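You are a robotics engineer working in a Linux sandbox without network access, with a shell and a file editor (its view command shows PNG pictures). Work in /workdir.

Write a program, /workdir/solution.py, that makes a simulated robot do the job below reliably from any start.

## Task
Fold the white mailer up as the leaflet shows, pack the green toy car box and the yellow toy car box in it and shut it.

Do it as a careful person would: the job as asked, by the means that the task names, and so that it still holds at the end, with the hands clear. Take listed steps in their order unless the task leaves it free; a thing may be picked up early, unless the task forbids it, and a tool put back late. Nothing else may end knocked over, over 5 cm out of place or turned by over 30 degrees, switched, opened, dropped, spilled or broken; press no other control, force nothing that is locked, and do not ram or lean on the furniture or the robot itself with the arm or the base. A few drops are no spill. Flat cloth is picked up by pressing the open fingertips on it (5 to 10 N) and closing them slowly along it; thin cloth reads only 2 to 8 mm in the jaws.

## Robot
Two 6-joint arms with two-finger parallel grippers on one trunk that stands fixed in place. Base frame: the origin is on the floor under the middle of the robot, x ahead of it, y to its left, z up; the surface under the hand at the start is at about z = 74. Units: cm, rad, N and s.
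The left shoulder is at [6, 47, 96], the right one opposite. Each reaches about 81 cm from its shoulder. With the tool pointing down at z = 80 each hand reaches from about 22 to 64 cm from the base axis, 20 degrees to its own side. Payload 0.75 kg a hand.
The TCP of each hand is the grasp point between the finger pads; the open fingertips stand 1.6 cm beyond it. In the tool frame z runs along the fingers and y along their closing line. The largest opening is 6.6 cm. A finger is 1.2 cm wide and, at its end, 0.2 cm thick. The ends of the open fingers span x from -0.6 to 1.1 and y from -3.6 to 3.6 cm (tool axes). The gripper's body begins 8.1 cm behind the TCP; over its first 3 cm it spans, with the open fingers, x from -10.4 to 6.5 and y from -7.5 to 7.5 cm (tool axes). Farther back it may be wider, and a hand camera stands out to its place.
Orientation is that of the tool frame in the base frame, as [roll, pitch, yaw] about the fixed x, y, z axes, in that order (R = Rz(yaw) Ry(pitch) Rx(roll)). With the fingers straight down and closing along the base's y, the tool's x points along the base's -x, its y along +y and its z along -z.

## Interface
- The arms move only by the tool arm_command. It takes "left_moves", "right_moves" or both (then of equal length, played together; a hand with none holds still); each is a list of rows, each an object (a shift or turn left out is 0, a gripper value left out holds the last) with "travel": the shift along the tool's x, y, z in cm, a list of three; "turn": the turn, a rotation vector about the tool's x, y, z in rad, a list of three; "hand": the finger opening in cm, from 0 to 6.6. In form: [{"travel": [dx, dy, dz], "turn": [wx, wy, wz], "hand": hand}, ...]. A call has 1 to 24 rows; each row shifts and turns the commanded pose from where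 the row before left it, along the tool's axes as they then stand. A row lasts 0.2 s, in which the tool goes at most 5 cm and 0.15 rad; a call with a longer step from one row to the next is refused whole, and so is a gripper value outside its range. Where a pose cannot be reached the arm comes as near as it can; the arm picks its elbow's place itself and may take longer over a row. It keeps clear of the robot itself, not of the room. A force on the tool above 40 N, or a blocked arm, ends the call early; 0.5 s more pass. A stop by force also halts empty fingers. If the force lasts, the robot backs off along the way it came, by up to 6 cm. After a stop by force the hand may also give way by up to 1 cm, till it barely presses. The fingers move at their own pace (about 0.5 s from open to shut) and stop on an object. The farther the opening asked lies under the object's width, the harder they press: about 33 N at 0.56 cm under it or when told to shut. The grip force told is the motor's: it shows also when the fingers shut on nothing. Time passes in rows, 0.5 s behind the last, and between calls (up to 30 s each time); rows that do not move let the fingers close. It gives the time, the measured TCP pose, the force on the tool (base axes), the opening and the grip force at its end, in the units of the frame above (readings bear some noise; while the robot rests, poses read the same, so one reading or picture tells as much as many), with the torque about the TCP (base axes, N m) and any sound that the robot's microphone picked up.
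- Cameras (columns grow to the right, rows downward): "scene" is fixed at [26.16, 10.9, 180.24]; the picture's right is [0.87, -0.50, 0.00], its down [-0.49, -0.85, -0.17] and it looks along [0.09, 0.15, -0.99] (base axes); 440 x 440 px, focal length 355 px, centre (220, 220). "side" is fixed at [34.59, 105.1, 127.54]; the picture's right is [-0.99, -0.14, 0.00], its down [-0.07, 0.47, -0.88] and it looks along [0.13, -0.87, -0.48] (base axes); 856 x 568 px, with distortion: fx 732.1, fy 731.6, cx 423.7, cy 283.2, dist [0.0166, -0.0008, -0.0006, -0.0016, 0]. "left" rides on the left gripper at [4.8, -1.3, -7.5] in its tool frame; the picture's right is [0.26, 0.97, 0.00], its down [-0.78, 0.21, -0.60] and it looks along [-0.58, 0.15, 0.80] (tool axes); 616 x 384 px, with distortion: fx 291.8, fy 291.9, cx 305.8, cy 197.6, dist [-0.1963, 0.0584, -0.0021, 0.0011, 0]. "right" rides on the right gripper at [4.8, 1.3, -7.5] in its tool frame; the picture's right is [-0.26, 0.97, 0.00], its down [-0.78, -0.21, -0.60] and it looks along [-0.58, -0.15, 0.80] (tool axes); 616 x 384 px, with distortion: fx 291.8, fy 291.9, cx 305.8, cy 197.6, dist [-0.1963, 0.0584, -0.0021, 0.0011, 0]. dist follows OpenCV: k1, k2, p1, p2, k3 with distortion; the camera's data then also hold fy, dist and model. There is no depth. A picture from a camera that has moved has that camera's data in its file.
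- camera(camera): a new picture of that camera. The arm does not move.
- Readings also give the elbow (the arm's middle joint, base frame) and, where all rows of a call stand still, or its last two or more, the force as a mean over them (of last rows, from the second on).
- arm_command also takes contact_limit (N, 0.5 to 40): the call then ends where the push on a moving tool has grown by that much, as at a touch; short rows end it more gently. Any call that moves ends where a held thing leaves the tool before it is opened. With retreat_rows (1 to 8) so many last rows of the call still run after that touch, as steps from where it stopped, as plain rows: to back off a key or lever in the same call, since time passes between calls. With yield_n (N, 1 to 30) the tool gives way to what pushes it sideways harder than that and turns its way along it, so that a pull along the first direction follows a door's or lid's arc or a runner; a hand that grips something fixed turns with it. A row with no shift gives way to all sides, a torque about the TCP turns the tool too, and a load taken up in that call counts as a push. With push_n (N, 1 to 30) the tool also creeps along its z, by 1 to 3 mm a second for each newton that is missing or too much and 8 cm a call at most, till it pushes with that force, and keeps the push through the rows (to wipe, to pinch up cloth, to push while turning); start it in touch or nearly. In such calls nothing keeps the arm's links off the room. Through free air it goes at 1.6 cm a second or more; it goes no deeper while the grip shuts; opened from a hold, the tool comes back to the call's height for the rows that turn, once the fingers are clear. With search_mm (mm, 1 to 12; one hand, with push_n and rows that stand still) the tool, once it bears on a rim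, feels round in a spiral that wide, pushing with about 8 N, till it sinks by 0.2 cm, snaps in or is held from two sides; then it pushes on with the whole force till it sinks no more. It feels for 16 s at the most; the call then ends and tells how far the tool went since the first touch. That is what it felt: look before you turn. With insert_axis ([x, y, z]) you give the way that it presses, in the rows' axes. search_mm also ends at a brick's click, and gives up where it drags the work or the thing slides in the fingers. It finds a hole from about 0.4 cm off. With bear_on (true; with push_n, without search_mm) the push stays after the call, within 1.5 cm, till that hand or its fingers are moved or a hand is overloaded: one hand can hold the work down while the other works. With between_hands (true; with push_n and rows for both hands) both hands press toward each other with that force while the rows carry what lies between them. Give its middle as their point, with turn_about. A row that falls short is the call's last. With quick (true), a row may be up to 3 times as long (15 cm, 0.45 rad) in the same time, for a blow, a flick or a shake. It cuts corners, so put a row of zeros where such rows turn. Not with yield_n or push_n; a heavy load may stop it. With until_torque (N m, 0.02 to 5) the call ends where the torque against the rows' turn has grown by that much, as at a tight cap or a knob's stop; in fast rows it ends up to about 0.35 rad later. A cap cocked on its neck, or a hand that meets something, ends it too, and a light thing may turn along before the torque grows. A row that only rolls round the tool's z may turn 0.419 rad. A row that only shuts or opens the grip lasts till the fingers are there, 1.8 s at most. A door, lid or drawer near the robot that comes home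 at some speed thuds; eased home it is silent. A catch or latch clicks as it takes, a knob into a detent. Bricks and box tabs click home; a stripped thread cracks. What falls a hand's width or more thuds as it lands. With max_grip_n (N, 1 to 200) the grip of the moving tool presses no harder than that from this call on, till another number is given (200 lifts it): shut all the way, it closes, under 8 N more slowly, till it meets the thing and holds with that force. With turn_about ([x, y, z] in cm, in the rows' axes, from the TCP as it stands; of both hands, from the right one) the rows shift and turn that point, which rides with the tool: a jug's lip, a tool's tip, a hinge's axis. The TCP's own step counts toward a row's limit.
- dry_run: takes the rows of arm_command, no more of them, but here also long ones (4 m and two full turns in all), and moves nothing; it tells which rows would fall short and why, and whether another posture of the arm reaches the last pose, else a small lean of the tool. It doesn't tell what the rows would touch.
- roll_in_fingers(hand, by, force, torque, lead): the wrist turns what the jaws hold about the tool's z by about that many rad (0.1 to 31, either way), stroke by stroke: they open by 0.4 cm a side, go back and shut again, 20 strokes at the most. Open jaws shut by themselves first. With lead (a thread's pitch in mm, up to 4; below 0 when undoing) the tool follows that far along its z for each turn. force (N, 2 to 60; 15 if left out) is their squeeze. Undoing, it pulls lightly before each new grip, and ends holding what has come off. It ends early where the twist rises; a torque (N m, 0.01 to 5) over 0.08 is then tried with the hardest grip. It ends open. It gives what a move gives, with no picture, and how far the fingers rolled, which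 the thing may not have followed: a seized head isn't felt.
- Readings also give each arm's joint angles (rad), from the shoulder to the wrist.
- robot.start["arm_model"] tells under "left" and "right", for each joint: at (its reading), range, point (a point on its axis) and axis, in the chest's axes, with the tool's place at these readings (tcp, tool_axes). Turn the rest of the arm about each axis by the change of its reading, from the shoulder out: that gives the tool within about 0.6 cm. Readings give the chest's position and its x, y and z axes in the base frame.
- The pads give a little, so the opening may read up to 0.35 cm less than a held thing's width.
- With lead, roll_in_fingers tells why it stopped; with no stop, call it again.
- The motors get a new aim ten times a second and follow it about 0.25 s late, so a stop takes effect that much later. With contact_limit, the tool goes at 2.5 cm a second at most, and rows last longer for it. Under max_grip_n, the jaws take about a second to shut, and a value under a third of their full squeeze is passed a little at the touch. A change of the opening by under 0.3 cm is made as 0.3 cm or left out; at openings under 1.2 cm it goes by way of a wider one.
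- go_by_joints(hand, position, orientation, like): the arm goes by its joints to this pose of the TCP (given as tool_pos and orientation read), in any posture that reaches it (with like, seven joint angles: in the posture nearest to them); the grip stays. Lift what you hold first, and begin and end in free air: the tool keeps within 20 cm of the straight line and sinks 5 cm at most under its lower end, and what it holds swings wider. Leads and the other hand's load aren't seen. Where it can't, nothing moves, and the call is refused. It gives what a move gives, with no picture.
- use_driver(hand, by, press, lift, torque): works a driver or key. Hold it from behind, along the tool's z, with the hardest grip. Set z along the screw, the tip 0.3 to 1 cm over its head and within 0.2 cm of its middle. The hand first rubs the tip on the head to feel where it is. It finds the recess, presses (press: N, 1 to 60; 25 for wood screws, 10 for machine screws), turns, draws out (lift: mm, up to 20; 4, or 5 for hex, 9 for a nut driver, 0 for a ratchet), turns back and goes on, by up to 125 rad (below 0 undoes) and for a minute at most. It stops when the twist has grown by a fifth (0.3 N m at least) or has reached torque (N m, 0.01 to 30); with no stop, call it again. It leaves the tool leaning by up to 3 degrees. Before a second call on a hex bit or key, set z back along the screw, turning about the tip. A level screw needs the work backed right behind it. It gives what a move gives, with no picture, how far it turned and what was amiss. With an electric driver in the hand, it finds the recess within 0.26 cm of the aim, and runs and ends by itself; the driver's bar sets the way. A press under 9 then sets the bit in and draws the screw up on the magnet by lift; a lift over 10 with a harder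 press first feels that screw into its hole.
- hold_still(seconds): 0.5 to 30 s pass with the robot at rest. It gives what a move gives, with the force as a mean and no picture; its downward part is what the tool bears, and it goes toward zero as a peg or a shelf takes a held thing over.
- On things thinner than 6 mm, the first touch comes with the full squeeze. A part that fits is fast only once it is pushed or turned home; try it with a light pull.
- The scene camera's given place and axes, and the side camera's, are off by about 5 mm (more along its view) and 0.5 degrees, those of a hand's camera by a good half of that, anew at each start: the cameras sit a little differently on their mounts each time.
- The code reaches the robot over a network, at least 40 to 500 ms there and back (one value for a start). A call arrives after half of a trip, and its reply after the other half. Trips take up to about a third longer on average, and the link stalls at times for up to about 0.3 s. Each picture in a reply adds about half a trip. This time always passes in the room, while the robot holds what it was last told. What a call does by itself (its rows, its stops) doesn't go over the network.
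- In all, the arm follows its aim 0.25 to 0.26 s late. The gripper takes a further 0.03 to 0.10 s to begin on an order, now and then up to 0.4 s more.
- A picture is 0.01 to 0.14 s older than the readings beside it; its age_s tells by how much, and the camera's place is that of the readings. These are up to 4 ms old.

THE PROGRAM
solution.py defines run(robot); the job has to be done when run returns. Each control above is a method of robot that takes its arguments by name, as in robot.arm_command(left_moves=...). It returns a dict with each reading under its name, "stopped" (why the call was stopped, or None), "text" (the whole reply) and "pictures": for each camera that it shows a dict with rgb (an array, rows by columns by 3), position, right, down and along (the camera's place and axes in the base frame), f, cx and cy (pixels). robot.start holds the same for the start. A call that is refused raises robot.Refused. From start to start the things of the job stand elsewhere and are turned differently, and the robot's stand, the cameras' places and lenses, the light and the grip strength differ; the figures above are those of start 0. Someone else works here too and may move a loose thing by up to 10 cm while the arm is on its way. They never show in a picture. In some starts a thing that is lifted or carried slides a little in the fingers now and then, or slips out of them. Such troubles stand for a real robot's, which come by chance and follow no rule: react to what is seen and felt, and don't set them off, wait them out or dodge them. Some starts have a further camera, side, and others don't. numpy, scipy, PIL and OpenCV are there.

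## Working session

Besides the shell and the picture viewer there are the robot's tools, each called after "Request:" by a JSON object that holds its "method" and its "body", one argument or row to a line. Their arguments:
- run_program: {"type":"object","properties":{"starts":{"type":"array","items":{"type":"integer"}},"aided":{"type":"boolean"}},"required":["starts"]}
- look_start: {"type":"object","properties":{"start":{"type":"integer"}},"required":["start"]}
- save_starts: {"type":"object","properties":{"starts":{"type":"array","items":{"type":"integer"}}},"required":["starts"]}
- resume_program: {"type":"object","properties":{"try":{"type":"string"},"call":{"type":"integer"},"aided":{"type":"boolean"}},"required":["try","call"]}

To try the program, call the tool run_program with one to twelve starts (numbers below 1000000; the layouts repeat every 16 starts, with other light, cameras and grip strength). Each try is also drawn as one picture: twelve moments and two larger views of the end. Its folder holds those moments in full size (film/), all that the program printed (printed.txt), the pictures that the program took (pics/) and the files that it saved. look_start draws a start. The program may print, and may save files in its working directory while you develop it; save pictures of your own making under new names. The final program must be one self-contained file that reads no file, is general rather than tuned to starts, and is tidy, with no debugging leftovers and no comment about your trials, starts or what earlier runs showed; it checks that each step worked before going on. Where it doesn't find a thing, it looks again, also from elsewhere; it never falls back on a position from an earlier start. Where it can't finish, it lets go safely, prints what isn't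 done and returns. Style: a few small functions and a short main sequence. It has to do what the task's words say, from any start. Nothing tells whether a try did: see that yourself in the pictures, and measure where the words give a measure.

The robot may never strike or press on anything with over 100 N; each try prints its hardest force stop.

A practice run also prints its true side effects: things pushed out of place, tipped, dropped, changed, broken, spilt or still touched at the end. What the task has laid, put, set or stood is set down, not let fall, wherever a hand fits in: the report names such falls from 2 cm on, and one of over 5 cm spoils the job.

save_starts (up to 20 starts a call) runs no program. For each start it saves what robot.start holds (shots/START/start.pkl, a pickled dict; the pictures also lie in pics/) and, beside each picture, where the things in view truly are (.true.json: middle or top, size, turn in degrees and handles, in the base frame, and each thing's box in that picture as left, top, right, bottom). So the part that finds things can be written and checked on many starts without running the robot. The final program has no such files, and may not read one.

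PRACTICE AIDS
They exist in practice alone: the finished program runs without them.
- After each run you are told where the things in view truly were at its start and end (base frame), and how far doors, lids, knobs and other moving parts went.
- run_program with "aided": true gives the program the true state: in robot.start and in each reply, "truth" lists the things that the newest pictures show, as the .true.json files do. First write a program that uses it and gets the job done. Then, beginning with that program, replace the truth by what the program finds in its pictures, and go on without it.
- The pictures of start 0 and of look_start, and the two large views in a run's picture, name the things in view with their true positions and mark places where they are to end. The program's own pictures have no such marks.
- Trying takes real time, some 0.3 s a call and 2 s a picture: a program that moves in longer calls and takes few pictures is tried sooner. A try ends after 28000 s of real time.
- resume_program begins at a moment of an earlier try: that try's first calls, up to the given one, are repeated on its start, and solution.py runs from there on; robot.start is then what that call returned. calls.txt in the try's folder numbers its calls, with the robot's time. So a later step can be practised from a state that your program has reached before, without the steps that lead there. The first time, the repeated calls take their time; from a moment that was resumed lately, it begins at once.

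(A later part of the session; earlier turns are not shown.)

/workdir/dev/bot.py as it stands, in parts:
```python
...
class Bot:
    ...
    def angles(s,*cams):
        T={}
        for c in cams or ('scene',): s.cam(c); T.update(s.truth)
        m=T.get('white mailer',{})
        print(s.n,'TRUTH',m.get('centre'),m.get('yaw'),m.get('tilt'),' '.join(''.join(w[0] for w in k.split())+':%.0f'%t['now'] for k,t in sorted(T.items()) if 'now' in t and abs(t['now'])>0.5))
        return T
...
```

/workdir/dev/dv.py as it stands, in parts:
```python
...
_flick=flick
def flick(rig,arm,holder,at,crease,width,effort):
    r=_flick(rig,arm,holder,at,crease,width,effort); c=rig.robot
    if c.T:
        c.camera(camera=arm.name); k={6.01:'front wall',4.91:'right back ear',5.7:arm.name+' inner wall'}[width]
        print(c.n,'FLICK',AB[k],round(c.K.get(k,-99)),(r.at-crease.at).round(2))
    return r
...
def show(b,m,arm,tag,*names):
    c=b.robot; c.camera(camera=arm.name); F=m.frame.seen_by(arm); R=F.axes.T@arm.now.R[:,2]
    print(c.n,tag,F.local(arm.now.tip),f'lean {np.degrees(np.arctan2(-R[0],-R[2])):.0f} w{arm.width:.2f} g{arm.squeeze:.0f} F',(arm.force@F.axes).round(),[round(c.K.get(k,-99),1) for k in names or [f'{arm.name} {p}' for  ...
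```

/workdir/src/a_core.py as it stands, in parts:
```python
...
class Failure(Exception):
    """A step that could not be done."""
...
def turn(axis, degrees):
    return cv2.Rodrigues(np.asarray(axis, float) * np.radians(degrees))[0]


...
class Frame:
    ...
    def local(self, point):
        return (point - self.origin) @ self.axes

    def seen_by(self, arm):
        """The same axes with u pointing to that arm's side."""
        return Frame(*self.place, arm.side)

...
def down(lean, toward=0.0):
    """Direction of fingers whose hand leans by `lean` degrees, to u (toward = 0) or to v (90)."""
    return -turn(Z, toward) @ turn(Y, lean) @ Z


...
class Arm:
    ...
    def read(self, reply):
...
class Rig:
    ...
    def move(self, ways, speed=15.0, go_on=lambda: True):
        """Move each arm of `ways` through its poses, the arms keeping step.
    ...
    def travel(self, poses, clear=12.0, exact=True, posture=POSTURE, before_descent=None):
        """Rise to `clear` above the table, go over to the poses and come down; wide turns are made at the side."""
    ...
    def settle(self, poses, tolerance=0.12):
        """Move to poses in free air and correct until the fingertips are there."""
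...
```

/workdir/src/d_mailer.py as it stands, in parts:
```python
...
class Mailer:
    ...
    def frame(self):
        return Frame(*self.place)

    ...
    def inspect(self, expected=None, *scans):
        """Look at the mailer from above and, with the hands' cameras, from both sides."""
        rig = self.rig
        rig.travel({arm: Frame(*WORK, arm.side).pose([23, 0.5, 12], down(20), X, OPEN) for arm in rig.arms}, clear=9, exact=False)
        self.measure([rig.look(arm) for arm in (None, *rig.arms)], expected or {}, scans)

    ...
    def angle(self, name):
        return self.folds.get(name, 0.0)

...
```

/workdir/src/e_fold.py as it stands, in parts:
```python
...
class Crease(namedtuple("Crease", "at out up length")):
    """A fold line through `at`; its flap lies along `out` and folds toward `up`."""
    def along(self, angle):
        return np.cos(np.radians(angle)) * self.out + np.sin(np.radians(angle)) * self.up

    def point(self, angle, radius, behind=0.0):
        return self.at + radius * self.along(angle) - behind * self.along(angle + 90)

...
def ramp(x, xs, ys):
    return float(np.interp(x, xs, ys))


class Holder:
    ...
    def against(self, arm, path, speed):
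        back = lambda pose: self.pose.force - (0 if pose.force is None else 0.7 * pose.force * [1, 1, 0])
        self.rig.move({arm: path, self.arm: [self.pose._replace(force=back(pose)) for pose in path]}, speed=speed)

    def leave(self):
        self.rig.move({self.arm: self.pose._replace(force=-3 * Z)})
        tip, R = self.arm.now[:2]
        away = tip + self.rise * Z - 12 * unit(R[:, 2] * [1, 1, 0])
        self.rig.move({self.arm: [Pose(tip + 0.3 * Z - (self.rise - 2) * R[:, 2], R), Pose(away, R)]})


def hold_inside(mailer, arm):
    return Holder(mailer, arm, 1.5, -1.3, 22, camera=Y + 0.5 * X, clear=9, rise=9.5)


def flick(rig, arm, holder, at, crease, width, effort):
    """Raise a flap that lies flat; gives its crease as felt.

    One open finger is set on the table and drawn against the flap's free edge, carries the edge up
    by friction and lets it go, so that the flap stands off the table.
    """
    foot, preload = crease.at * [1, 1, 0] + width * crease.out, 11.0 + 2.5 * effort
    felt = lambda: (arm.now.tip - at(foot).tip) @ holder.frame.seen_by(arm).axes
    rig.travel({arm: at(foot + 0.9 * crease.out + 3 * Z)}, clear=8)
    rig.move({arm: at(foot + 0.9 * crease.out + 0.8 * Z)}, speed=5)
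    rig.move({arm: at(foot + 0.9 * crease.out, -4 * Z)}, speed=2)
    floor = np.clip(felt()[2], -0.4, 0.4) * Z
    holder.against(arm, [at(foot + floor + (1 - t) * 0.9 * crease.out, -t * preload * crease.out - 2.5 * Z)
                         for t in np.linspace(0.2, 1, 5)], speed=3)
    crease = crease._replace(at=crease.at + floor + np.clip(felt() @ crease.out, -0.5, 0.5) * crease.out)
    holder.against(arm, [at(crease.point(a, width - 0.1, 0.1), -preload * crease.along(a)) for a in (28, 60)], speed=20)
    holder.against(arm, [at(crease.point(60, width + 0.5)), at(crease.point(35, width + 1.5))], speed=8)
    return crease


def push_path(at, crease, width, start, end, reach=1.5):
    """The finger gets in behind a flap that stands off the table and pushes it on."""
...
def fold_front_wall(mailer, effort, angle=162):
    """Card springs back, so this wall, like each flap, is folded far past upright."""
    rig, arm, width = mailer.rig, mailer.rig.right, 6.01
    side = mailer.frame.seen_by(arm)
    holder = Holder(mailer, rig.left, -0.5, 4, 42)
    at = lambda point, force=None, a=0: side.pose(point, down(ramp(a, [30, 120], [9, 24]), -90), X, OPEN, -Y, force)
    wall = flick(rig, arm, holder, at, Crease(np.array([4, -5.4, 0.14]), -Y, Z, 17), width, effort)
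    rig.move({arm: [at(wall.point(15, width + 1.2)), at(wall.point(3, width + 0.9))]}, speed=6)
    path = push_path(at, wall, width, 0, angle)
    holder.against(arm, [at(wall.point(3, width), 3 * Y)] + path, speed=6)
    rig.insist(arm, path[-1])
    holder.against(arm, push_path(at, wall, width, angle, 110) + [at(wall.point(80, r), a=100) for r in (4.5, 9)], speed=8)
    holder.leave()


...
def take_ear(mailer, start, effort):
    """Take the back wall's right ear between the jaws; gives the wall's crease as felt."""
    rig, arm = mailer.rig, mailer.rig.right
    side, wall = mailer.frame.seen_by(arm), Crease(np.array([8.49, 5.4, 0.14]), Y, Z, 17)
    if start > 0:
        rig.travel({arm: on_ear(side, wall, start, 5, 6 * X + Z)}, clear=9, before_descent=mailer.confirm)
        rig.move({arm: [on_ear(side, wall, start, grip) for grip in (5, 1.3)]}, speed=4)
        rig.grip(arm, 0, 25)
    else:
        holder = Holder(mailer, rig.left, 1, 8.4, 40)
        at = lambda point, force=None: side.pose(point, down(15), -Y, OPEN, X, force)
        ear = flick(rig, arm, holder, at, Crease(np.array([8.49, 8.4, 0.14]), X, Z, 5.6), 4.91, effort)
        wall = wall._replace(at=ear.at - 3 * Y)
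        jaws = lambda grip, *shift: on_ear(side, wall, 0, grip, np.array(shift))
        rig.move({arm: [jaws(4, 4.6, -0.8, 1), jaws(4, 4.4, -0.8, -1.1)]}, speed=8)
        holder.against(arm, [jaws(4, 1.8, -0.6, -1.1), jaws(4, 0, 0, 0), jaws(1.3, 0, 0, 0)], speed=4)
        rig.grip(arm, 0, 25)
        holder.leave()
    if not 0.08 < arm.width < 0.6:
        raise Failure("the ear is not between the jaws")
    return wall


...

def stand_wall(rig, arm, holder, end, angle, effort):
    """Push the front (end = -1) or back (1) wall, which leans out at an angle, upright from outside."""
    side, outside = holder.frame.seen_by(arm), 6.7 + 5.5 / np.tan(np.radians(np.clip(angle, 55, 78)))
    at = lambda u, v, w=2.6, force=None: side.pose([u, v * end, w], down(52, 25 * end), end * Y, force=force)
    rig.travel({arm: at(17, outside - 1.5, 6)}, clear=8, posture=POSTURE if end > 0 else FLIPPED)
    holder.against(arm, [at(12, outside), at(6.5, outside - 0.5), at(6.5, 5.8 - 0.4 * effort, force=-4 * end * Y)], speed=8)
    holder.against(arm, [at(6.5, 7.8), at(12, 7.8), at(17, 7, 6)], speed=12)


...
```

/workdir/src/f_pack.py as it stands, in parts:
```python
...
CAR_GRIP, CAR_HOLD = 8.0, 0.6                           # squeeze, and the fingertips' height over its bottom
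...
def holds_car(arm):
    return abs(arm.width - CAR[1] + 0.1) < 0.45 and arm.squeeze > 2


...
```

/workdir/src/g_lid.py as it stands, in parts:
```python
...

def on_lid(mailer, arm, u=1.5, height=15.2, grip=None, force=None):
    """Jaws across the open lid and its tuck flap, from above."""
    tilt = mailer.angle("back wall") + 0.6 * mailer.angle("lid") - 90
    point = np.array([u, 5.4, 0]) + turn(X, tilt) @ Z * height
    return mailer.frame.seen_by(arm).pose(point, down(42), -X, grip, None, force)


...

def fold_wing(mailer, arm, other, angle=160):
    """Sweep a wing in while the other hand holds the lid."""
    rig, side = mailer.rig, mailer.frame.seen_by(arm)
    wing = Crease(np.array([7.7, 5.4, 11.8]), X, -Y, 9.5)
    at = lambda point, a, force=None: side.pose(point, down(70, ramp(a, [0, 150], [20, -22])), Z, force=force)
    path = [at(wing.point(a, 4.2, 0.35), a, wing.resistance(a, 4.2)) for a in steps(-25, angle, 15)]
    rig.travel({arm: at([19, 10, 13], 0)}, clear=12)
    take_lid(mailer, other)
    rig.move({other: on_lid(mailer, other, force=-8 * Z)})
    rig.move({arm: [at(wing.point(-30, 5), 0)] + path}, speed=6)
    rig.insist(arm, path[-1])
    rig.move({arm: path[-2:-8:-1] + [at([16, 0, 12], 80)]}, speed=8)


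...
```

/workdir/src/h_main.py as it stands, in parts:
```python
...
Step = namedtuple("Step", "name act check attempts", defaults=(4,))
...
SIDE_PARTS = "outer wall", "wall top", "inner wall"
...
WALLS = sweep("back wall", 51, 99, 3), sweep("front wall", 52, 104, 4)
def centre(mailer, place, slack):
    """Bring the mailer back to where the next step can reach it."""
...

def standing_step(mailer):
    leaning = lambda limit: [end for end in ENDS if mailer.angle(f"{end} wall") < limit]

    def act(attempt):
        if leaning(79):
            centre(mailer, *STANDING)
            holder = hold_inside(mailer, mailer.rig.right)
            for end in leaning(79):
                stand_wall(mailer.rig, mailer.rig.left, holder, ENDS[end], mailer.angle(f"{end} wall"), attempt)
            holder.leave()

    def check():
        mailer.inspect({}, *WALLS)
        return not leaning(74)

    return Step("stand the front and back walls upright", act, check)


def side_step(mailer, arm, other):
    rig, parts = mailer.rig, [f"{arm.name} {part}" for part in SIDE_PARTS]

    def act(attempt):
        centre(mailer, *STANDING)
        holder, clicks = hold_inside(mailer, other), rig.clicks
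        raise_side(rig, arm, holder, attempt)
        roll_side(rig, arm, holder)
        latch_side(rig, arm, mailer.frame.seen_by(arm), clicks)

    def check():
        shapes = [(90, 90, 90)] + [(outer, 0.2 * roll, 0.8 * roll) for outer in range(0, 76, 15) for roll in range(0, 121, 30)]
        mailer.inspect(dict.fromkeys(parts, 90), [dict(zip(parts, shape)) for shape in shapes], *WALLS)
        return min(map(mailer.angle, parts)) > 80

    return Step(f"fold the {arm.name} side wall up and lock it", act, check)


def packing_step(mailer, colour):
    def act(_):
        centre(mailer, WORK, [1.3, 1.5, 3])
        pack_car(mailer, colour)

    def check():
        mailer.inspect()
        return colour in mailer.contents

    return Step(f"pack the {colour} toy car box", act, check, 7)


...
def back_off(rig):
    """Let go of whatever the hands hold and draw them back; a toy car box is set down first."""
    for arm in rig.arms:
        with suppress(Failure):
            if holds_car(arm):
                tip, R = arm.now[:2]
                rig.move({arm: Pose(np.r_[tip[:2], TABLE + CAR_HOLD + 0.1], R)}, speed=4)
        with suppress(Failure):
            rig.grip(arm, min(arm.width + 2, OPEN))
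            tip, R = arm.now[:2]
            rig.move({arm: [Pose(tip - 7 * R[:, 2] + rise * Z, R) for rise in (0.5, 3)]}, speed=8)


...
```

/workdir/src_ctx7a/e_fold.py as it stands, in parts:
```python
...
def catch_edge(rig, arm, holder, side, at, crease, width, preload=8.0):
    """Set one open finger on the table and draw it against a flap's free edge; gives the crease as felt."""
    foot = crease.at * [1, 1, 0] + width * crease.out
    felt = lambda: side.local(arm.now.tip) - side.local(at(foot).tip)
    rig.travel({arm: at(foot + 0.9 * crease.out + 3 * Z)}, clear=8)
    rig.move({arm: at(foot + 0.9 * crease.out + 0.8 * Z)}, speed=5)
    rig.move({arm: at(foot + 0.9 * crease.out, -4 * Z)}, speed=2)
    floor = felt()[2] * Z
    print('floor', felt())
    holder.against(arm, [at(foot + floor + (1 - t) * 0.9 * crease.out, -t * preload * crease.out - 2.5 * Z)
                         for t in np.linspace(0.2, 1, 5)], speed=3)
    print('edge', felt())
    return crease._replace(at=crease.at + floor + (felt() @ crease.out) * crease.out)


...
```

```bash
cd /workdir; cp -r src src_ctx8a; python3 - <<'EOF'
import re
s=open('src/e_fold.py').read()
s=s.replace('''def flick(rig, arm, holder, at, crease, width, effort):''','''def flick(rig, arm, holder, at, crease, width, preload, lift=60):''')
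s=s.replace('''    foot, preload = crease.at * [1, 1, 0] + width * crease.out, 11.0 + 2.5 * effort
''','''    foot = crease.at * [1, 1, 0] + width * crease.out
''')
s=s.replace('''-preload * crease.along(a)) for a in (28, 60)], speed=20)
    holder.against(arm, [at(crease.point(60, width + 0.5)), at(crease.point(35, width + 1.5))], speed=8)''','''-preload * crease.along(a)) for a in (0.47 * lift, lift)], speed=20)
    holder.against(arm, [at(crease.point(lift, width + 0.8)), at(crease.point(0.6 * lift, width + 1.8))], speed=8)''')
s=s.replace("-Y, Z, 17), width, effort)","-Y, Z, 17), width, 11.5 + 2.5 * effort)").replace("X, Z, 5.6), 4.91, effort)","X, Z, 5.6), 4.91, 11 + 2 * effort)")
i=s.index('def stand_wall')
s=s[:i]+'''def stand_front_wall(rig, arm, holder, angle, effort):
    """Push the front wall, which leans out at an angle, upright from outside."""
    side, outside = holder.frame.seen_by(arm), 6.7 + 5.5 / np.tan(np.radians(np.clip(angle, 55, 78)))
    at = lambda u, v, w=2.6, force=None: side.pose([u, -v, w], down(52, -25), -Y, force=force)
    rig.travel({arm: at(17, outside - 1, 6)}, clear=8, posture=FLIPPED)
    holder.against(arm, [at(12, outside), at(6.5, outside - 0.5), at(6.5, 5.6 - 0.3 * effort, force=4 * Y)], speed=8)
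    holder.against(arm, [at(6.5, 7.8), at(12, 7.8), at(17, 7, 6)], speed=12)


def on_lid(mailer, arm, u=1.5, height=15.2, grip=None, force=None):
    """Jaws across the open lid and its tuck flap, from above."""
    tilt = turn(X, mailer.angle("back wall") + 0.6 * mailer.angle("lid") - 90)
    return mailer.frame.seen_by(arm).pose([u, 5.4, 0] + height * tilt @ Z, tilt @ down(42), -X, grip, None, force)


def take_lid(mailer, arm, look=True):
    """Take the open lid and hold it upright, which also holds the mailer in its place."""
    rig, at = mailer.rig, partial(on_lid, mailer, arm)
    rig.travel({arm: at(13, 19, OPEN)}, clear=16, before_descent=mailer.confirm if look else None)
    rig.move({arm: [at(6, 18), at(grip=5), at(grip=1.5)]}, speed=6)
    rig.grip(arm, 0)
    if not 0.08 < arm.width < 1.0:
        raise Failure("the lid is not between the jaws")
    mailer.folds.update({"back wall": 88.0, "lid": 0.0})
    rig.move({arm: at(force=-6 * Z)}, speed=3)


def leave_lid(mailer, arm, place):
    """Slide the mailer to a place by its lid and let go."""
    at, mailer.place = partial(on_lid, mailer, arm), place
    mailer.rig.move({arm: at()}, speed=4)
    mailer.rig.grip(arm, 4.5)
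    mailer.rig.move({arm: [at(6, 18), at(16, 19)]})


OUTER_WALL = Crease(np.array([8.83, 0, 0.14]), X, Z, 11)


def raise_side(rig, arm, holder, effort):
    """Lift a side's whole flap, so that its three creases all begin to give."""
    side = holder.frame.seen_by(arm)
    at = lambda point, force=None, a=0: side.pose(point, down(ramp(a, [30, 120], [12, 24])), -Y, OPEN, X, force)
    arc = flick(rig, arm, holder, at, OUTER_WALL._replace(at=np.array([12.5, -0.5, 0.14])), 8.81, 9 + 2 * effort, 40)
    flap = arc._replace(at=arc.at - 3.67 * X)
    rig.move({arm: [at(flap.point(8, 14)), at(flap.point(1.5, 13.4))]}, speed=6)
    path = push_path(at, flap, 12.48, 0, 80)
    holder.against(arm, [at(flap.point(1.5, 12.48), -2 * X)] + path, speed=8)
    holder.against(arm, path[-2:-5:-1] + [at(flap.point(40, 15), a=80)], speed=10)


def on_side(side, point, lean, grip, force=None, finger=-X):
    """Jaws across a side wall, with the inner finger (or another) at a point."""
    v, forward = ramp(lean, [5, 16], [-1.0, -2.4]), ramp(lean, [5, 16, 30], [18, 13, 10])
    pose = side.pose(np.array(point) + v * Y, turn(Y, lean) @ turn(X, forward) @ -Z, -Y, grip or 0, finger, force)
    return pose._replace(grip=grip)


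def on_inner_wall(outer, roll, reach):
    """A point `reach` from the inner wall's hinge, with the outer wall and the roll over it at these angles."""
    hinge = OUTER_WALL.point(outer, 6.12) + 0.66 * OUTER_WALL.along(outer + roll / 2)
    return OUTER_WALL._replace(at=hinge).point(outer + roll, reach, 0.14)


def astride_side(side, roll, reach, height):
    """One fingertip on the inner wall, the other backing the upright outer wall."""
    a, b = on_inner_wall(88.5, roll, reach), OUTER_WALL.point(88.5, height, 0.14)
    return on_side(side, a, np.degrees(np.arctan2(a[2] - b[2], b[0] - a[0])), np.linalg.norm(a - b), -Z)


def roll_side(rig, arm, holder):
    """Stand the outer wall against the ears and roll the inner wall over them."""
    side = holder.frame.seen_by(arm)
    rig.move({arm: [on_side(side, [24, 0, 11], 30, 0), on_side(side, [23, 0, 2], 40, 0)]})
    path = [on_side(side, on_inner_wall(outer, roll, reach), lean, grip, -X) for outer, roll, reach, lean, grip in (
        (20, 20, 4.3, 40, 0), (30, 30, 4, 40, 0), (45, 35, 3.7, 38, 1), (62, 38, 3.5, 36, 3), (80, 42, 3.5, 35, 5), (88, 60, 3.5, 35, 5.2))]
    holder.against(arm, [on_side(side, [20, 0, 3.5], 40, 0)] + path, speed=6)
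    holder.against(arm, [astride_side(side, 82, 3.5, 4.2)], speed=3)


def close_side(rig, arm, side):
    """Pinch the inner wall against the outer one and slide down on them, which leads the tabs into their slots."""
    jaws, clicks = partial(on_side, side, finger=X), rig.clicks
    path = [astride_side(side, *row) for row in ((100, 3.5, 3.7), (112, 3.6, 3.2), (125, 3.9, 2.6), (138, 4.2, 2))]
    rig.move({arm: path + [jaws([9, 0, 1.9], 12, 4, -2 * Z), jaws([9, 0, 1.6], 2, 4, -2 * Z)]}, speed=3)
    for lean, grip in ((-1, 3.4), (-3, 2.8), (-2, 2.2), (0, 1.7), (2, 1.3)):
        rig.move({arm: jaws([9, 0, 1.6], lean, grip)}, speed=2)
    rig.grip(arm, 0, 7)
    if not 0.6 < arm.width < 1.5:
        raise Failure("the inner wall did not come against the outer wall")
    wall = side.local(arm.now.tip)[0]
    for w, lean, push in ((1.3, 3, 12), (1.0, 1, 17), (0.6, -3, 20)):
        if rig.clicks < clicks + 2:
            rig.move({arm: jaws([wall, 0, w], lean, None, -push * Z)}, speed=1)
    rig.move({arm: jaws([wall, 0, 1.3], 2, None, -2 * Z)}, speed=2)
    return rig.clicks - clicks


def press_side(rig, arm, side, clicks):
    """Press a side wall's top until both of its tabs have clicked home."""
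    wall, wanted = side.local(arm.now.tip)[0], rig.clicks + 2 - clicks
    over = lambda w, grip=0.35, force=None: on_side(side, [wall - 0.15, -0.9, w], 2, grip, force, 0 * X)
    rig.grip(arm, 2.8)
    rig.move({arm: [over(3.5, 2.8), over(7.8, 2.8)]}, speed=8)
    rig.move({arm: over(7.3)}, speed=2)
    if arm.width > 0.6:
        raise Failure("the side wall does not stay down")
    for push in (18, 22, 26):
        rig.settle({arm: over(7.3)})
        rig.move({arm: [over(6.5), over(6.35, force=-push * Z)]}, speed=2)
        rig.move({arm: [over(6.4, force=-2 * Z), over(7.3)]}, speed=2)
        if rig.clicks >= wanted:
            break
    rig.move({arm: [over(8.5), on_side(side, [wall + 9, -2, 10], 2, 0)]}, speed=8)
'''
open('src/e_fold.py','w').write(s)

g=open('src/g_lid.py').read()
g=g[:g.index('def on_lid')]+g[g.index('def fold_wing'):]
g=g.replace("    rig.move({other: on_lid(mailer, other, force=-8 * Z)})\n","")
open('src/g_lid.py','w').write(g)

h=open('src/h_main.py').read()
a=h.index('def standing_step'); b=h.index('def packing_step')
h=h[:a]+'''def standing_step(mailer):
    rig = mailer.rig

    def act(attempt):
        centre(mailer, *STANDING)
        holder = hold_inside(mailer, rig.right)
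        stand_front_wall(rig, rig.left, holder, mailer.angle("front wall"), attempt)
        holder.leave()

    def check():
        mailer.inspect({}, *WALLS)
        return mailer.angle("front wall") > 79

    return Step("stand the front wall upright", act, check)


def side_step(mailer, arm, other):
    rig, parts = mailer.rig, [f"{arm.name} {part}" for part in SIDE_PARTS]

    def act(attempt):
        centre(mailer, *STANDING)
        holder, side = hold_inside(mailer, other), mailer.frame.seen_by(arm)
        if sum(map(mailer.angle, parts)) < 35:
            raise_side(rig, arm, holder, attempt)
        roll_side(rig, arm, holder)
        holder.leave()
        take_lid(mailer, other, look=False)
        press_side(rig, arm, side, close_side(rig, arm, side))
        leave_lid(mailer, other, WORK)

    def check():
        shapes = [(90, 90, 90)] + [(outer, roll / 2, roll / 2) for outer in range(0, 76, 15) for roll in range(0, 121, 20)]
        mailer.inspect(dict.fromkeys(parts, 90), [dict(zip(parts, shape)) for shape in shapes], *WALLS)
        return min(map(mailer.angle, parts)) > 80

    return Step(f"fold the {arm.name} side wall up and lock it", act, check)


'''+h[b:]
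h=h.replace('''    for arm in rig.arms:
        with suppress(Failure):
            if holds_car(arm):
                tip, R = arm.now[:2]
                rig.move({arm: Pose(np.r_[tip[:2], TABLE + CAR_HOLD + 0.1], R)}, speed=4)
        with suppress(Failure):
            rig.grip(arm, min(arm.width + 2, OPEN))
''','''    for arm in sorted(rig.arms, key=lambda arm: arm.now.tip[2]):
        loaded = holds_car(arm)
        with suppress(Failure):
            if loaded:
                tip, R = arm.now[:2]
                rig.move({arm: Pose(np.r_[tip[:2], TABLE + CAR_HOLD + 0.1], R)}, speed=4)
        with suppress(Failure):
            rig.grip(arm, min(arm.width + 1.5, OPEN) if loaded or arm.width < 0.1 else OPEN)
''')
open('src/h_main.py','w').write(h)

d=open('dev/dv.py').read()
d=d.replace('''def flick(rig,arm,holder,at,crease,width,effort):
    r=_flick(rig,arm,holder,at,crease,width,effort); c=rig.robot''','''def flick(rig,arm,holder,at,crease,width,*a):
    r=_flick(rig,arm,holder,at,crease,width,*a); c=rig.robot''').replace("5.7:arm.name+' inner wall'}[width]","8.81:arm.name+' inner wall'}[width]").replace("round(c.K.get(k,-99)),(r.at","round(c.K.get(k,-99)),round(c.K.get(arm.name+' wall top',0)),(r.at")
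d+='''
def _spy(name):
    f=globals()[name]
    def g(rig,arm,*a):
        r=f(rig,arm,*a); c=rig.robot
        if c.T and not MOCK[0]: show(rig,c.m,arm,name,*[f'{arm.name} {p}' for p in SIDE_PARTS],'front wall','back wall')
        return r
    globals()[name]=g
for _n in('raise_side','roll_side','close_side','press_side'): _spy(_n)
'''
open('dev/dv.py','w').write(d)
EOF
cat src/f_pack.py; cat dev/reach.py; sed -n 1,124p dev/mock.py
```

```text
# ---------------------------------------------------------------- the toy car boxes

CAR_GRIP, CAR_HOLD = 8.0, 0.6                           # squeeze, and the fingertips' height over its bottom
PACKING_LEAN = 18                                       # keeps the hand clear of the upright lid


class Grasp(namedtuple("Grasp", "x y heading lean")):
    """Jaws across a toy car box: the hand's camera is toward `heading`, and the hand leans away from it."""

    def pose(self, height, grip=None):
        return Frame(self.x, self.y, self.heading).pose(height * Z, down(self.lean, 180), X, grip)

    def twist(self, arm):
        """The heading from 0 to 360 degrees, counted from where the wrist's range ends."""
        x, y = np.array(self[:2]) - (arm.mirror @ SHOULDER)[:2]
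        return (self.heading - np.degrees(np.arctan2(y, x))) % 360

    def twisted(self, arm, twist):
        return self._replace(heading=self.heading + twist - self.twist(arm))


def choose_grasp(arm, place):
    """A way to take a toy car box that the arm reaches: if it can be, the one in which it is packed; or None."""
    for lean in (PACKING_LEAN, -18, 34, -34):
        for grasp in sorted((Grasp(*place[:2], place[2] + a, lean) for a in (0, 180)), key=lambda g: -arm.side * g.twist(arm)):
            poses = [grasp.pose(height) for height in (CAR_HOLD, 3.5, 9)]
            joints = [arm.joints_for(pose, POSTURE) for pose in poses]
            if all(within_reach(q, 0.12) and q[2] > 0.5 and q[4] > 0.2 for q in joints) and all(map(clear_of_platform, poses)):
                return grasp
    return None


def draw_nearer(rig, arm, place):
    """Slide a toy car box toward the middle of the arm's reach, with shut fingers resting on it."""
    x, y = place[:2] - (arm.mirror @ SHOULDER)[:2]
    frame, lean = Frame(*place[:2], np.degrees(np.arctan2(y, x))), ramp(np.hypot(x, y), [40, 62], [0, 35])
    top, shift = frame.pose(CAR[2] * Z, down(lean, 180), -X), 8 * unit((arm.home - frame.origin) * [1, 1, 0])
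    rig.travel({arm: top._replace(tip=top.tip + Z)}, clear=8)
    way = [(0, -6 * Z), (shift, shift / 4 - 6 * Z), (shift, None), (shift + 7 * Z, None)]
    rig.move({arm: [top._replace(tip=top.tip + step, force=force) for step, force in way]}, speed=4)


def spot_car(rig, colour):
    """Look for a toy car box from above, then with the hands' cameras from several places."""
    for u in (None, 31, 14, 22):
        if u:
            rig.travel({arm: Pose(arm.home + 10 * Z, arm.goal.R) for arm in rig.arms})
            stand_clear(rig, u, [Y])
        for arm in (None, *rig.arms):
            place = find_car(rig.look(arm), colour)
            if place is not None:
                return place
    raise Failure(f"the {colour} toy car box was not found")


def nearer_arm(rig, place):
    return rig.left if place[1] > WORK[1] else rig.right


def holds_car(arm):
    return abs(arm.width - CAR[1] + 0.1) < 0.45 and arm.squeeze > 2


def pick_car(rig, arm, colour, place):
    """Take a toy car box, looking at it again just before the fingers go down; gives the grasp."""
    for clear in (9, 3.5, 3.5, 3.5, 3.5):
        grasp = choose_grasp(arm, place)
        if grasp is None:
            draw_nearer(rig, arm, place)
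            break
        rig.travel({arm: grasp.pose(3.5, OPEN)}, clear)
        place = find_car(rig.look(arm), colour)
        if place is None:
            break
        askew = (place[2] - grasp.heading + 90) % 180 - 90
        if np.linalg.norm(place[:2] - grasp[:2]) > 0.8 or abs(askew) > 5:
            continue
        grasp = Grasp(*place[:2], grasp.heading + askew, grasp.lean)
        rig.move({arm: [grasp.pose(2.5), grasp.pose(CAR_HOLD)]}, speed=5)
        rig.settle({arm: grasp.pose(CAR_HOLD)}, 0.2)
        rig.grip(arm, 0, CAR_GRIP)
        if holds_car(arm):
            return grasp
        let_go_of_car(rig, arm)
    raise Failure(f"the {colour} toy car box was not picked up")


def let_go_of_car(rig, arm, opening=OPEN):
    rig.grip(arm, opening)
    rig.move({arm: Pose(arm.goal.tip + 3 * Z, arm.goal.R)}, speed=6)


def carry(rig, arm, way, speed):
    rig.move({arm: way}, speed, go_on=lambda: holds_car(arm))
    if not holds_car(arm):
        raise Failure("the toy car box slipped out of the fingers")


def carry_low(rig, arm, start, end):
    """Carry a toy car box level and just off the table, making a wide turn in free room beside the mailer."""
    first, last = start.twist(arm), end.twist(arm)
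    via = Grasp(38.5, WORK[1] - 29 * arm.side, 0, start.lean)
    stages = [start, via.twisted(arm, first), via.twisted(arm, last), end] if abs(last - first) > 50 else [start, end]
    carry(rig, arm, start.pose(2.5), 5)
    carry(rig, arm, [Grasp(*row[:2], 0, start.lean).twisted(arm, row[2]).pose(2.5) for a, b in zip(stages, stages[1:])
                     for row in np.linspace([*a[:2], a.twist(arm)], [*b[:2], b.twist(arm)], 4)[1:]], 10)


def set_down(rig, arm, grasp, floor, opening=OPEN):
    rig.move({arm: grasp.pose(floor + CAR_HOLD + 1)}, speed=5)
    rig.move({arm: grasp.pose(floor + CAR_HOLD - 0.1)._replace(force=-Z)}, speed=2)
    let_go_of_car(rig, arm, opening)


def put_aside(rig, arm, grasp):
    """Lay the held toy car box where it is out of the way and easy to take again."""
    aside = Grasp(51, WORK[1] - 30 * arm.side, 180 * (grasp.lean < 0) - 10 * arm.side, grasp.lean)
    carry_low(rig, arm, grasp, aside)
    set_down(rig, arm, aside, 0)
    rig.move({arm: aside.pose(16)})


def note_if_packed(mailer, colour, place):
    if place is not None and (np.abs(mailer.frame.local(np.r_[place[:2], TABLE])[:2]) < [7.5, 4.5]).all():
        mailer.contents.add(colour)


def pack_car(mailer, colour):
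    """Lay a toy car box in its own half of the mailer, allowing for where it sits in the fingers."""
    rig, frame, place = mailer.rig, mailer.frame, spot_car(mailer.rig, colour)
    note_if_packed(mailer, colour, place)
    if colour in mailer.contents:
        return
    arm = nearer_arm(rig, place)
    half = arm.side * (-1 if colour == "green" else 1)
    at = lambda u, v: Grasp(*frame.seen_by(arm)([u, v, 0])[:2], frame.place[2] + 90, PACKING_LEAN)
    over = [at(u, v).pose(8.5) for u, v in ((15, -1), (6, -0.3), (2.55 * half, 0.3))]
    grasp = pick_car(rig, arm, colour, place)
    if grasp.lean != PACKING_LEAN:
        return put_aside(rig, arm, grasp)
    carry_low(rig, arm, grasp, at(18, -2))
    mailer.confirm()
    carry(rig, arm, over, 10)
    rig.settle({arm: over[-1]})
    seen = find_car(rig.look(arm), colour, arm.now.tip[2] - TABLE - CAR_HOLD)
    ahead = np.inf if seen is None else (np.r_[seen[:2], 0] - arm.now.tip) @ frame.axes[:, 1]
    if abs(ahead) > 1.5:
        carry(rig, arm, over[1::-1] + [at(24, -2).pose(8.5)], 10)
        return set_down(rig, arm, at(24, -2), 0)
    set_down(rig, arm, at(2.55 * half, 0.45 - ahead), CARD, 4.7)
    rig.move({arm: at(2.55 * half, 0).pose(9, 5)}, speed=10)
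    note_if_packed(mailer, colour, find_car(rig.look(arm), colour, CARD))
    rig.move({arm: at(17, -2).pose(12)}, speed=10)
"""Monte-Carlo of joint margins per call site: reach.py seeds"""
import sys; sys.path.insert(0,'/workdir/dev')
import mock
from mock import *
R={}
def cmd(s,left_moves=None,right_moves=None,**kw):
    s.n+=1; w=None
    for h,m in(('left',left_moves),('right',right_moves)):
        for row in m or []:
            q=row.get('_q',s.q[h]); d=np.abs(q-s.q[h]).max(); s.q[h]=q; s.w[h]=row.get('hand',s.w[h]); mg=np.minimum(q-JOINT_LOW,JOINT_HIGH-q); mg[2]=min(mg[2],q[2]-.4)
            for k,v in(('q%d'%mg.argmin(),mg.min()-.12),('jump',.35-d)):
                if v<0:
                    w=w or '>'.join(f'{f.name}:{f.lineno}' for f in traceback.extract_stack() if re.search(r'src/[d-g]_',f.filename))
                    R.setdefault((w,h[0],k),{}).setdefault(s.key,[]).append(v)
    return s.reply()
Mock.arm_command=cmd
for seed in eval(sys.argv[1]):
    Mock.key=seed; simulate(seed%16,seed)
for k,v in R.items(): print(*k,len(v),round(min(min(x) for x in v.values()),2))
"""Offline check of a solution.py: reach, joint limits, table, platform and hand-hand clearance."""
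import sys,os,pickle,itertools; sys.path.insert(0,'/workdir/dev')
from dv import *
from builtins import print
import dv
def box(x,y,z): return np.array(list(itertools.product(x,y,z)),float)
def parts(h,w):
    g=w/2; P=[]
    for s in(1,-1):
        P.append(np.vstack([box((-.55,.6),(s*g,s*(g+.2)),(1.6,)),box((-2.9,2.9),(s*(g+.4),s*(g+2.7)),(-4.7,)),box((-2,2),(s*(g+.6),s*(g+2.7)),(-7.7,))]))
    P.append(np.vstack([box((-1.8,1.8),(-7.5,7.5),(-7.7,-10.4)),box((-3.2,3.2),(-1.5,1.5),(-10.4,))]))
    s=-1 if h=='left' else 1
    P.append(np.vstack([box((4.2,6.5),(s*.2,s*2.5),(-7.2,-9.6)),box((2,),(0,),(-9,))]))
    P.append(np.vstack([box((-10.4,-6),(-2.3,2.3),(-9.5,-14)),box((-2,),(-1,1),(-13,))]))
    P.append(box((-2.6,2.6),(-2.8,2.8),(-10.4,-22.5)))
    return P
def dist(A,B):
    v=A.mean(0)-B.mean(0)
    if v@v>900: return 9.
    for i in range(60):
        s=A[np.argmin(A@v)]-B[np.argmax(B@v)]; d=v-s
        if d@d<1e-9 or v@v<1e-4 or v@d<1e-3*(v@v): break
        v=v-d*min(1,v@d/(d@d))
    return np.linalg.norm(v)
def plat(P):
    return min(dist(P,box((-5,16.9),(y-10,y+10),(70,83))) for y in [P[:,1].mean()])
NAMES=['f','f','rail','cam','d405','body','arm']
def cards(F,folds):
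    C={}
    for n,(R,t) in place_panels(folds).items():
        if folds.get(n,0) is None or n=='base' or n in folds.get('skip',()): continue
        P=np.array([[u,v,w] for u,v in PANELS[n].outline for w in(0,CARD)])@R.T+t
        if P[:,2].max()>0.5: C[''.join(w[0] for w in n.split())+('g' if 'wing' in n else '')]=F(P)
    return C
import traceback
def where(): return site()[-60:]
class Refused(Exception): pass
class Mock:
    Refused=Refused
    def __init__(s,start,state=None):
        s.start=start; s.arm={h:Arm(h,start) for h in('left','right')}; s.n=0
        if state:
            for h,a in s.arm.items(): a.__dict__.update(state[h])
            s.n=state['n']
        s.c={h:a.command.copy() for h,a in s.arm.items()}; s.q={h:a.q.copy() for h,a in s.arm.items()}; s.w={h:a.width for h,a in s.arm.items()}; s.rig=None; s.rows=0
    def world(s,h):
        a=s.arm[h]; q=s.q[h]+(getattr(s.rig,h).offset if s.rig else 0)
        p,R=a.forward(q); P=[x@R.T+p for x in parts(h,s.w[h])]
        pl=chain(q)[2]@a.mirror; e,w=pl[2],pl[3]; d=(e-w)/30; cube=box((-2.2,2.2),(-2.2,2.2),(-2.2,2.2))
        P.append(np.vstack([cube+w+d*2,cube*1.2+w+d*10,cube*.8+e]))
        return P
    def thick(s,h):
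        w=site()
        return .9 if 'roll_side' in w else .18 if 'take_' in w else 0
    def reply(s,stopped=None):
        r=dict(stopped=stopped,text='',pictures={})
        for h,a in s.arm.items():
            p,R=a.forward(s.q[h])
            r.update({h+'_gripper_force':9,h+'_tool_pos':list(p),h+'_orientation':list(Rotation.from_matrix(R).as_euler('xyz')),h+'_width':max(s.w[h],s.thick(h)),h+'_contact_force':[0,0,0],h+'_moment':[0,0,0],h+'_joint angles':np.insert(s.q[h],2,0)})
        return r
    def arm_command(s,left_moves=None,right_moves=None,**kw):
        M={h:m for h,m in(('left',left_moves),('right',right_moves)) if m}; worst={}; hits={}; s.n+=1
        def note(k,v):
            if k not in worst or v<worst[k]: worst[k]=v
        for i in range(len(next(iter(M.values())))):
            s.rows+=1
            for h,m in M.items():
                a=s.arm[h]; p,R=a.forward(s.c[h]); row=dict(travel=[0,0,0],turn=[0,0,0])|m[i]
                note(h[0]+' step',min(5-np.linalg.norm(row['travel']),(.15-np.linalg.norm(row['turn']))*10))
                q=a.inverse(p+R@row['travel'],R@spin(row['turn']),s.c[h]); s.w[h]=row.get('hand',s.w[h])
                m_=np.minimum(q-JOINT_LOW,JOINT_HIGH-q); note(h[0]+' joint%d'%m_.argmin(),m_.min()*10-0.3); note(h[0]+' sing',abs(q[4])*10-1.5); note(h[0]+' jump',0.5-np.abs(q-s.c[h]).max())
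                s.c[h]=q; sag=a.lead(q,0*q,np.zeros(3)); f=a.lead(q,1+0*q,np.zeros(3))-sag
                s.q[h]=row.get('_q',s.q[h])
            W={h:s.world(h) for h in s.c}
            for h in M:
                note(h[0]+' table',min(x[:,2].min() for x in W[h][2:])-74.3-0.7)
                note(h[0]+' plat',min(plat(x) for x in W[h])-1.5)
            note('hands',min(dist(a,b) for a in W['left'] for b in W['right'])-2.0)
        bad={k:round(float(v),1) for k,v in worst.items() if v<0}
        if bad: print(s.tag,s.n,where(),'** MOCK',bad)
        if hits: print(s.tag,s.n,where(),'** MOCK card',' '.join(f"{k}[{v[0][0]}-{v[-1][0]}]{min(d for _,d in v):.1f}" for k,v in hits.items()),'of',i+1)
        return s.reply()
    def hold_still(s,**kw): s.n+=1; return s.reply()
    def camera(s,camera): s.n+=1; return dict(stopped=None,truth=[],pictures={camera:s.start['pictures'].get(camera)})
def simulate(start,seed=0):
    M=Mock(pickle.load(open(f'/workdir/shots/{start}/start.pkl','rb'))); M.tag=f'[{start}]'
    rs=np.random.RandomState(seed*100+start); T={}
    for f in glob.glob(f'/workdir/shots/{start}/pics/*.true.json'): T.update({t['name']:t for t in json.load(open(f))['things'] if 'centre' in t})
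    W={k:np.array([*T[n]['centre'][:2],T[n]['yaw']],float) for k,n in dict(m='white mailer',green='green toy car box',yellow='yellow toy car box').items()}
    if seed:
        for k in('green','yellow'): W[k]+=rs.uniform(-1,1,3)*[6,6,8]; W[k][0]=np.clip(W[k][0],24,58)
    def locate(s,*a): dv.stand_clear(s.rig); s.place=W['m']
    dv.Mailer.locate=locate; dv.Mailer.confirm=lambda s:None; dv.sight_blank=lambda *a:True; dv.Rig.look=lambda s,arm=None:namedtuple('V','R eye')(0,0)
    def adjust(rig,S):
        for a in rig.arms: a.offset=np.radians(np.clip(rs.randn(6)*[1.5,1,1.5,2.5,2.5,2.5],-5,5))*bool(seed)
    dv.adjust=adjust
    def measure(s,views,expected,scans):
        W['m']=s.place=s.place+rs.uniform(-1,1,3)*[.4,.5,2]*bool(seed)+[(.4 if len(scans)>1 and 'lid' not in scans[0][0] else 0)*bool(seed),0,0]
        s.folds={**s.folds,**expected}
        if any('ear' in k for k in expected): s.folds.update({'front wall':rs.uniform(62,80),'back wall':rs.uniform(58,75)})
        elif len(scans)==2 and not expected and 'front wall' in scans[1][0] and 'right front ear' in s.folds and 'left front ear' in s.folds: s.folds.update({'front wall':82,'back wall':82})
        if any('outer' in k for k in expected): s.folds.update({'front wall':88,'back wall':88})
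    dv.Mailer.measure=measure
    def drag(m,goal): O['drag_blank'](m,goal); W['m']=m.place=goal+rs.uniform(-1,1,3)*[.6,1.4,2.4]*bool(seed)
    dv.drag_blank=drag
    dv.find_car=lambda v,c,floor=0:(M.__dict__.update(colour=c),W[c] if floor<1 else np.r_[min(M.rig.arms,key=lambda a:abs(a.now.tip[1]-5)).now.tip[:2],0])[1]; dv.holds_car=lambda a:True
    def set_down(rig,arm,frame,*a): O['set_down'](rig,arm,frame,*a); W[M.colour]=np.array(frame[:3])
    dv.set_down=set_down
    def nearer(rig,arm,place): O['draw_nearer'](rig,arm,place); W[M.colour][:2]+=8*unit(arm.home[:2]-place[:2])
    dv.draw_nearer=nearer
    def back(rig):
        e=sys.exc_info()
        if 'not picked' in str(e[1]): print(M.tag,'drawn'); return
        print(M.tag,M.n,'FAIL',e[1],site(traceback.extract_tb(e[2]))[-70:]); raise KeyboardInterrupt
    dv.back_off=back
    try: dv.drive(M)
    except KeyboardInterrupt: pass
    return M
O=dict(draw_nearer=dv.draw_nearer,drag_blank=dv.drag_blank,set_down=dv.set_down)
os.makedirs('/tmp/mock',exist_ok=True); os.chdir('/tmp/mock')
r0=dv.Arm.row; dv.Arm.row=lambda a,q,*k:dict(r0(a,q,*k),_q=q); dv.MOCK[0]=1
if __name__=='__main__':
    for k in eval(sys.argv[1]) if len(sys.argv)>1 else [14]: M=simulate(k,int(sys.argv[2]) if len(sys.argv)>2 else 0)
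    print('mock done',M.n,'calls',M.rows,'rows')
```

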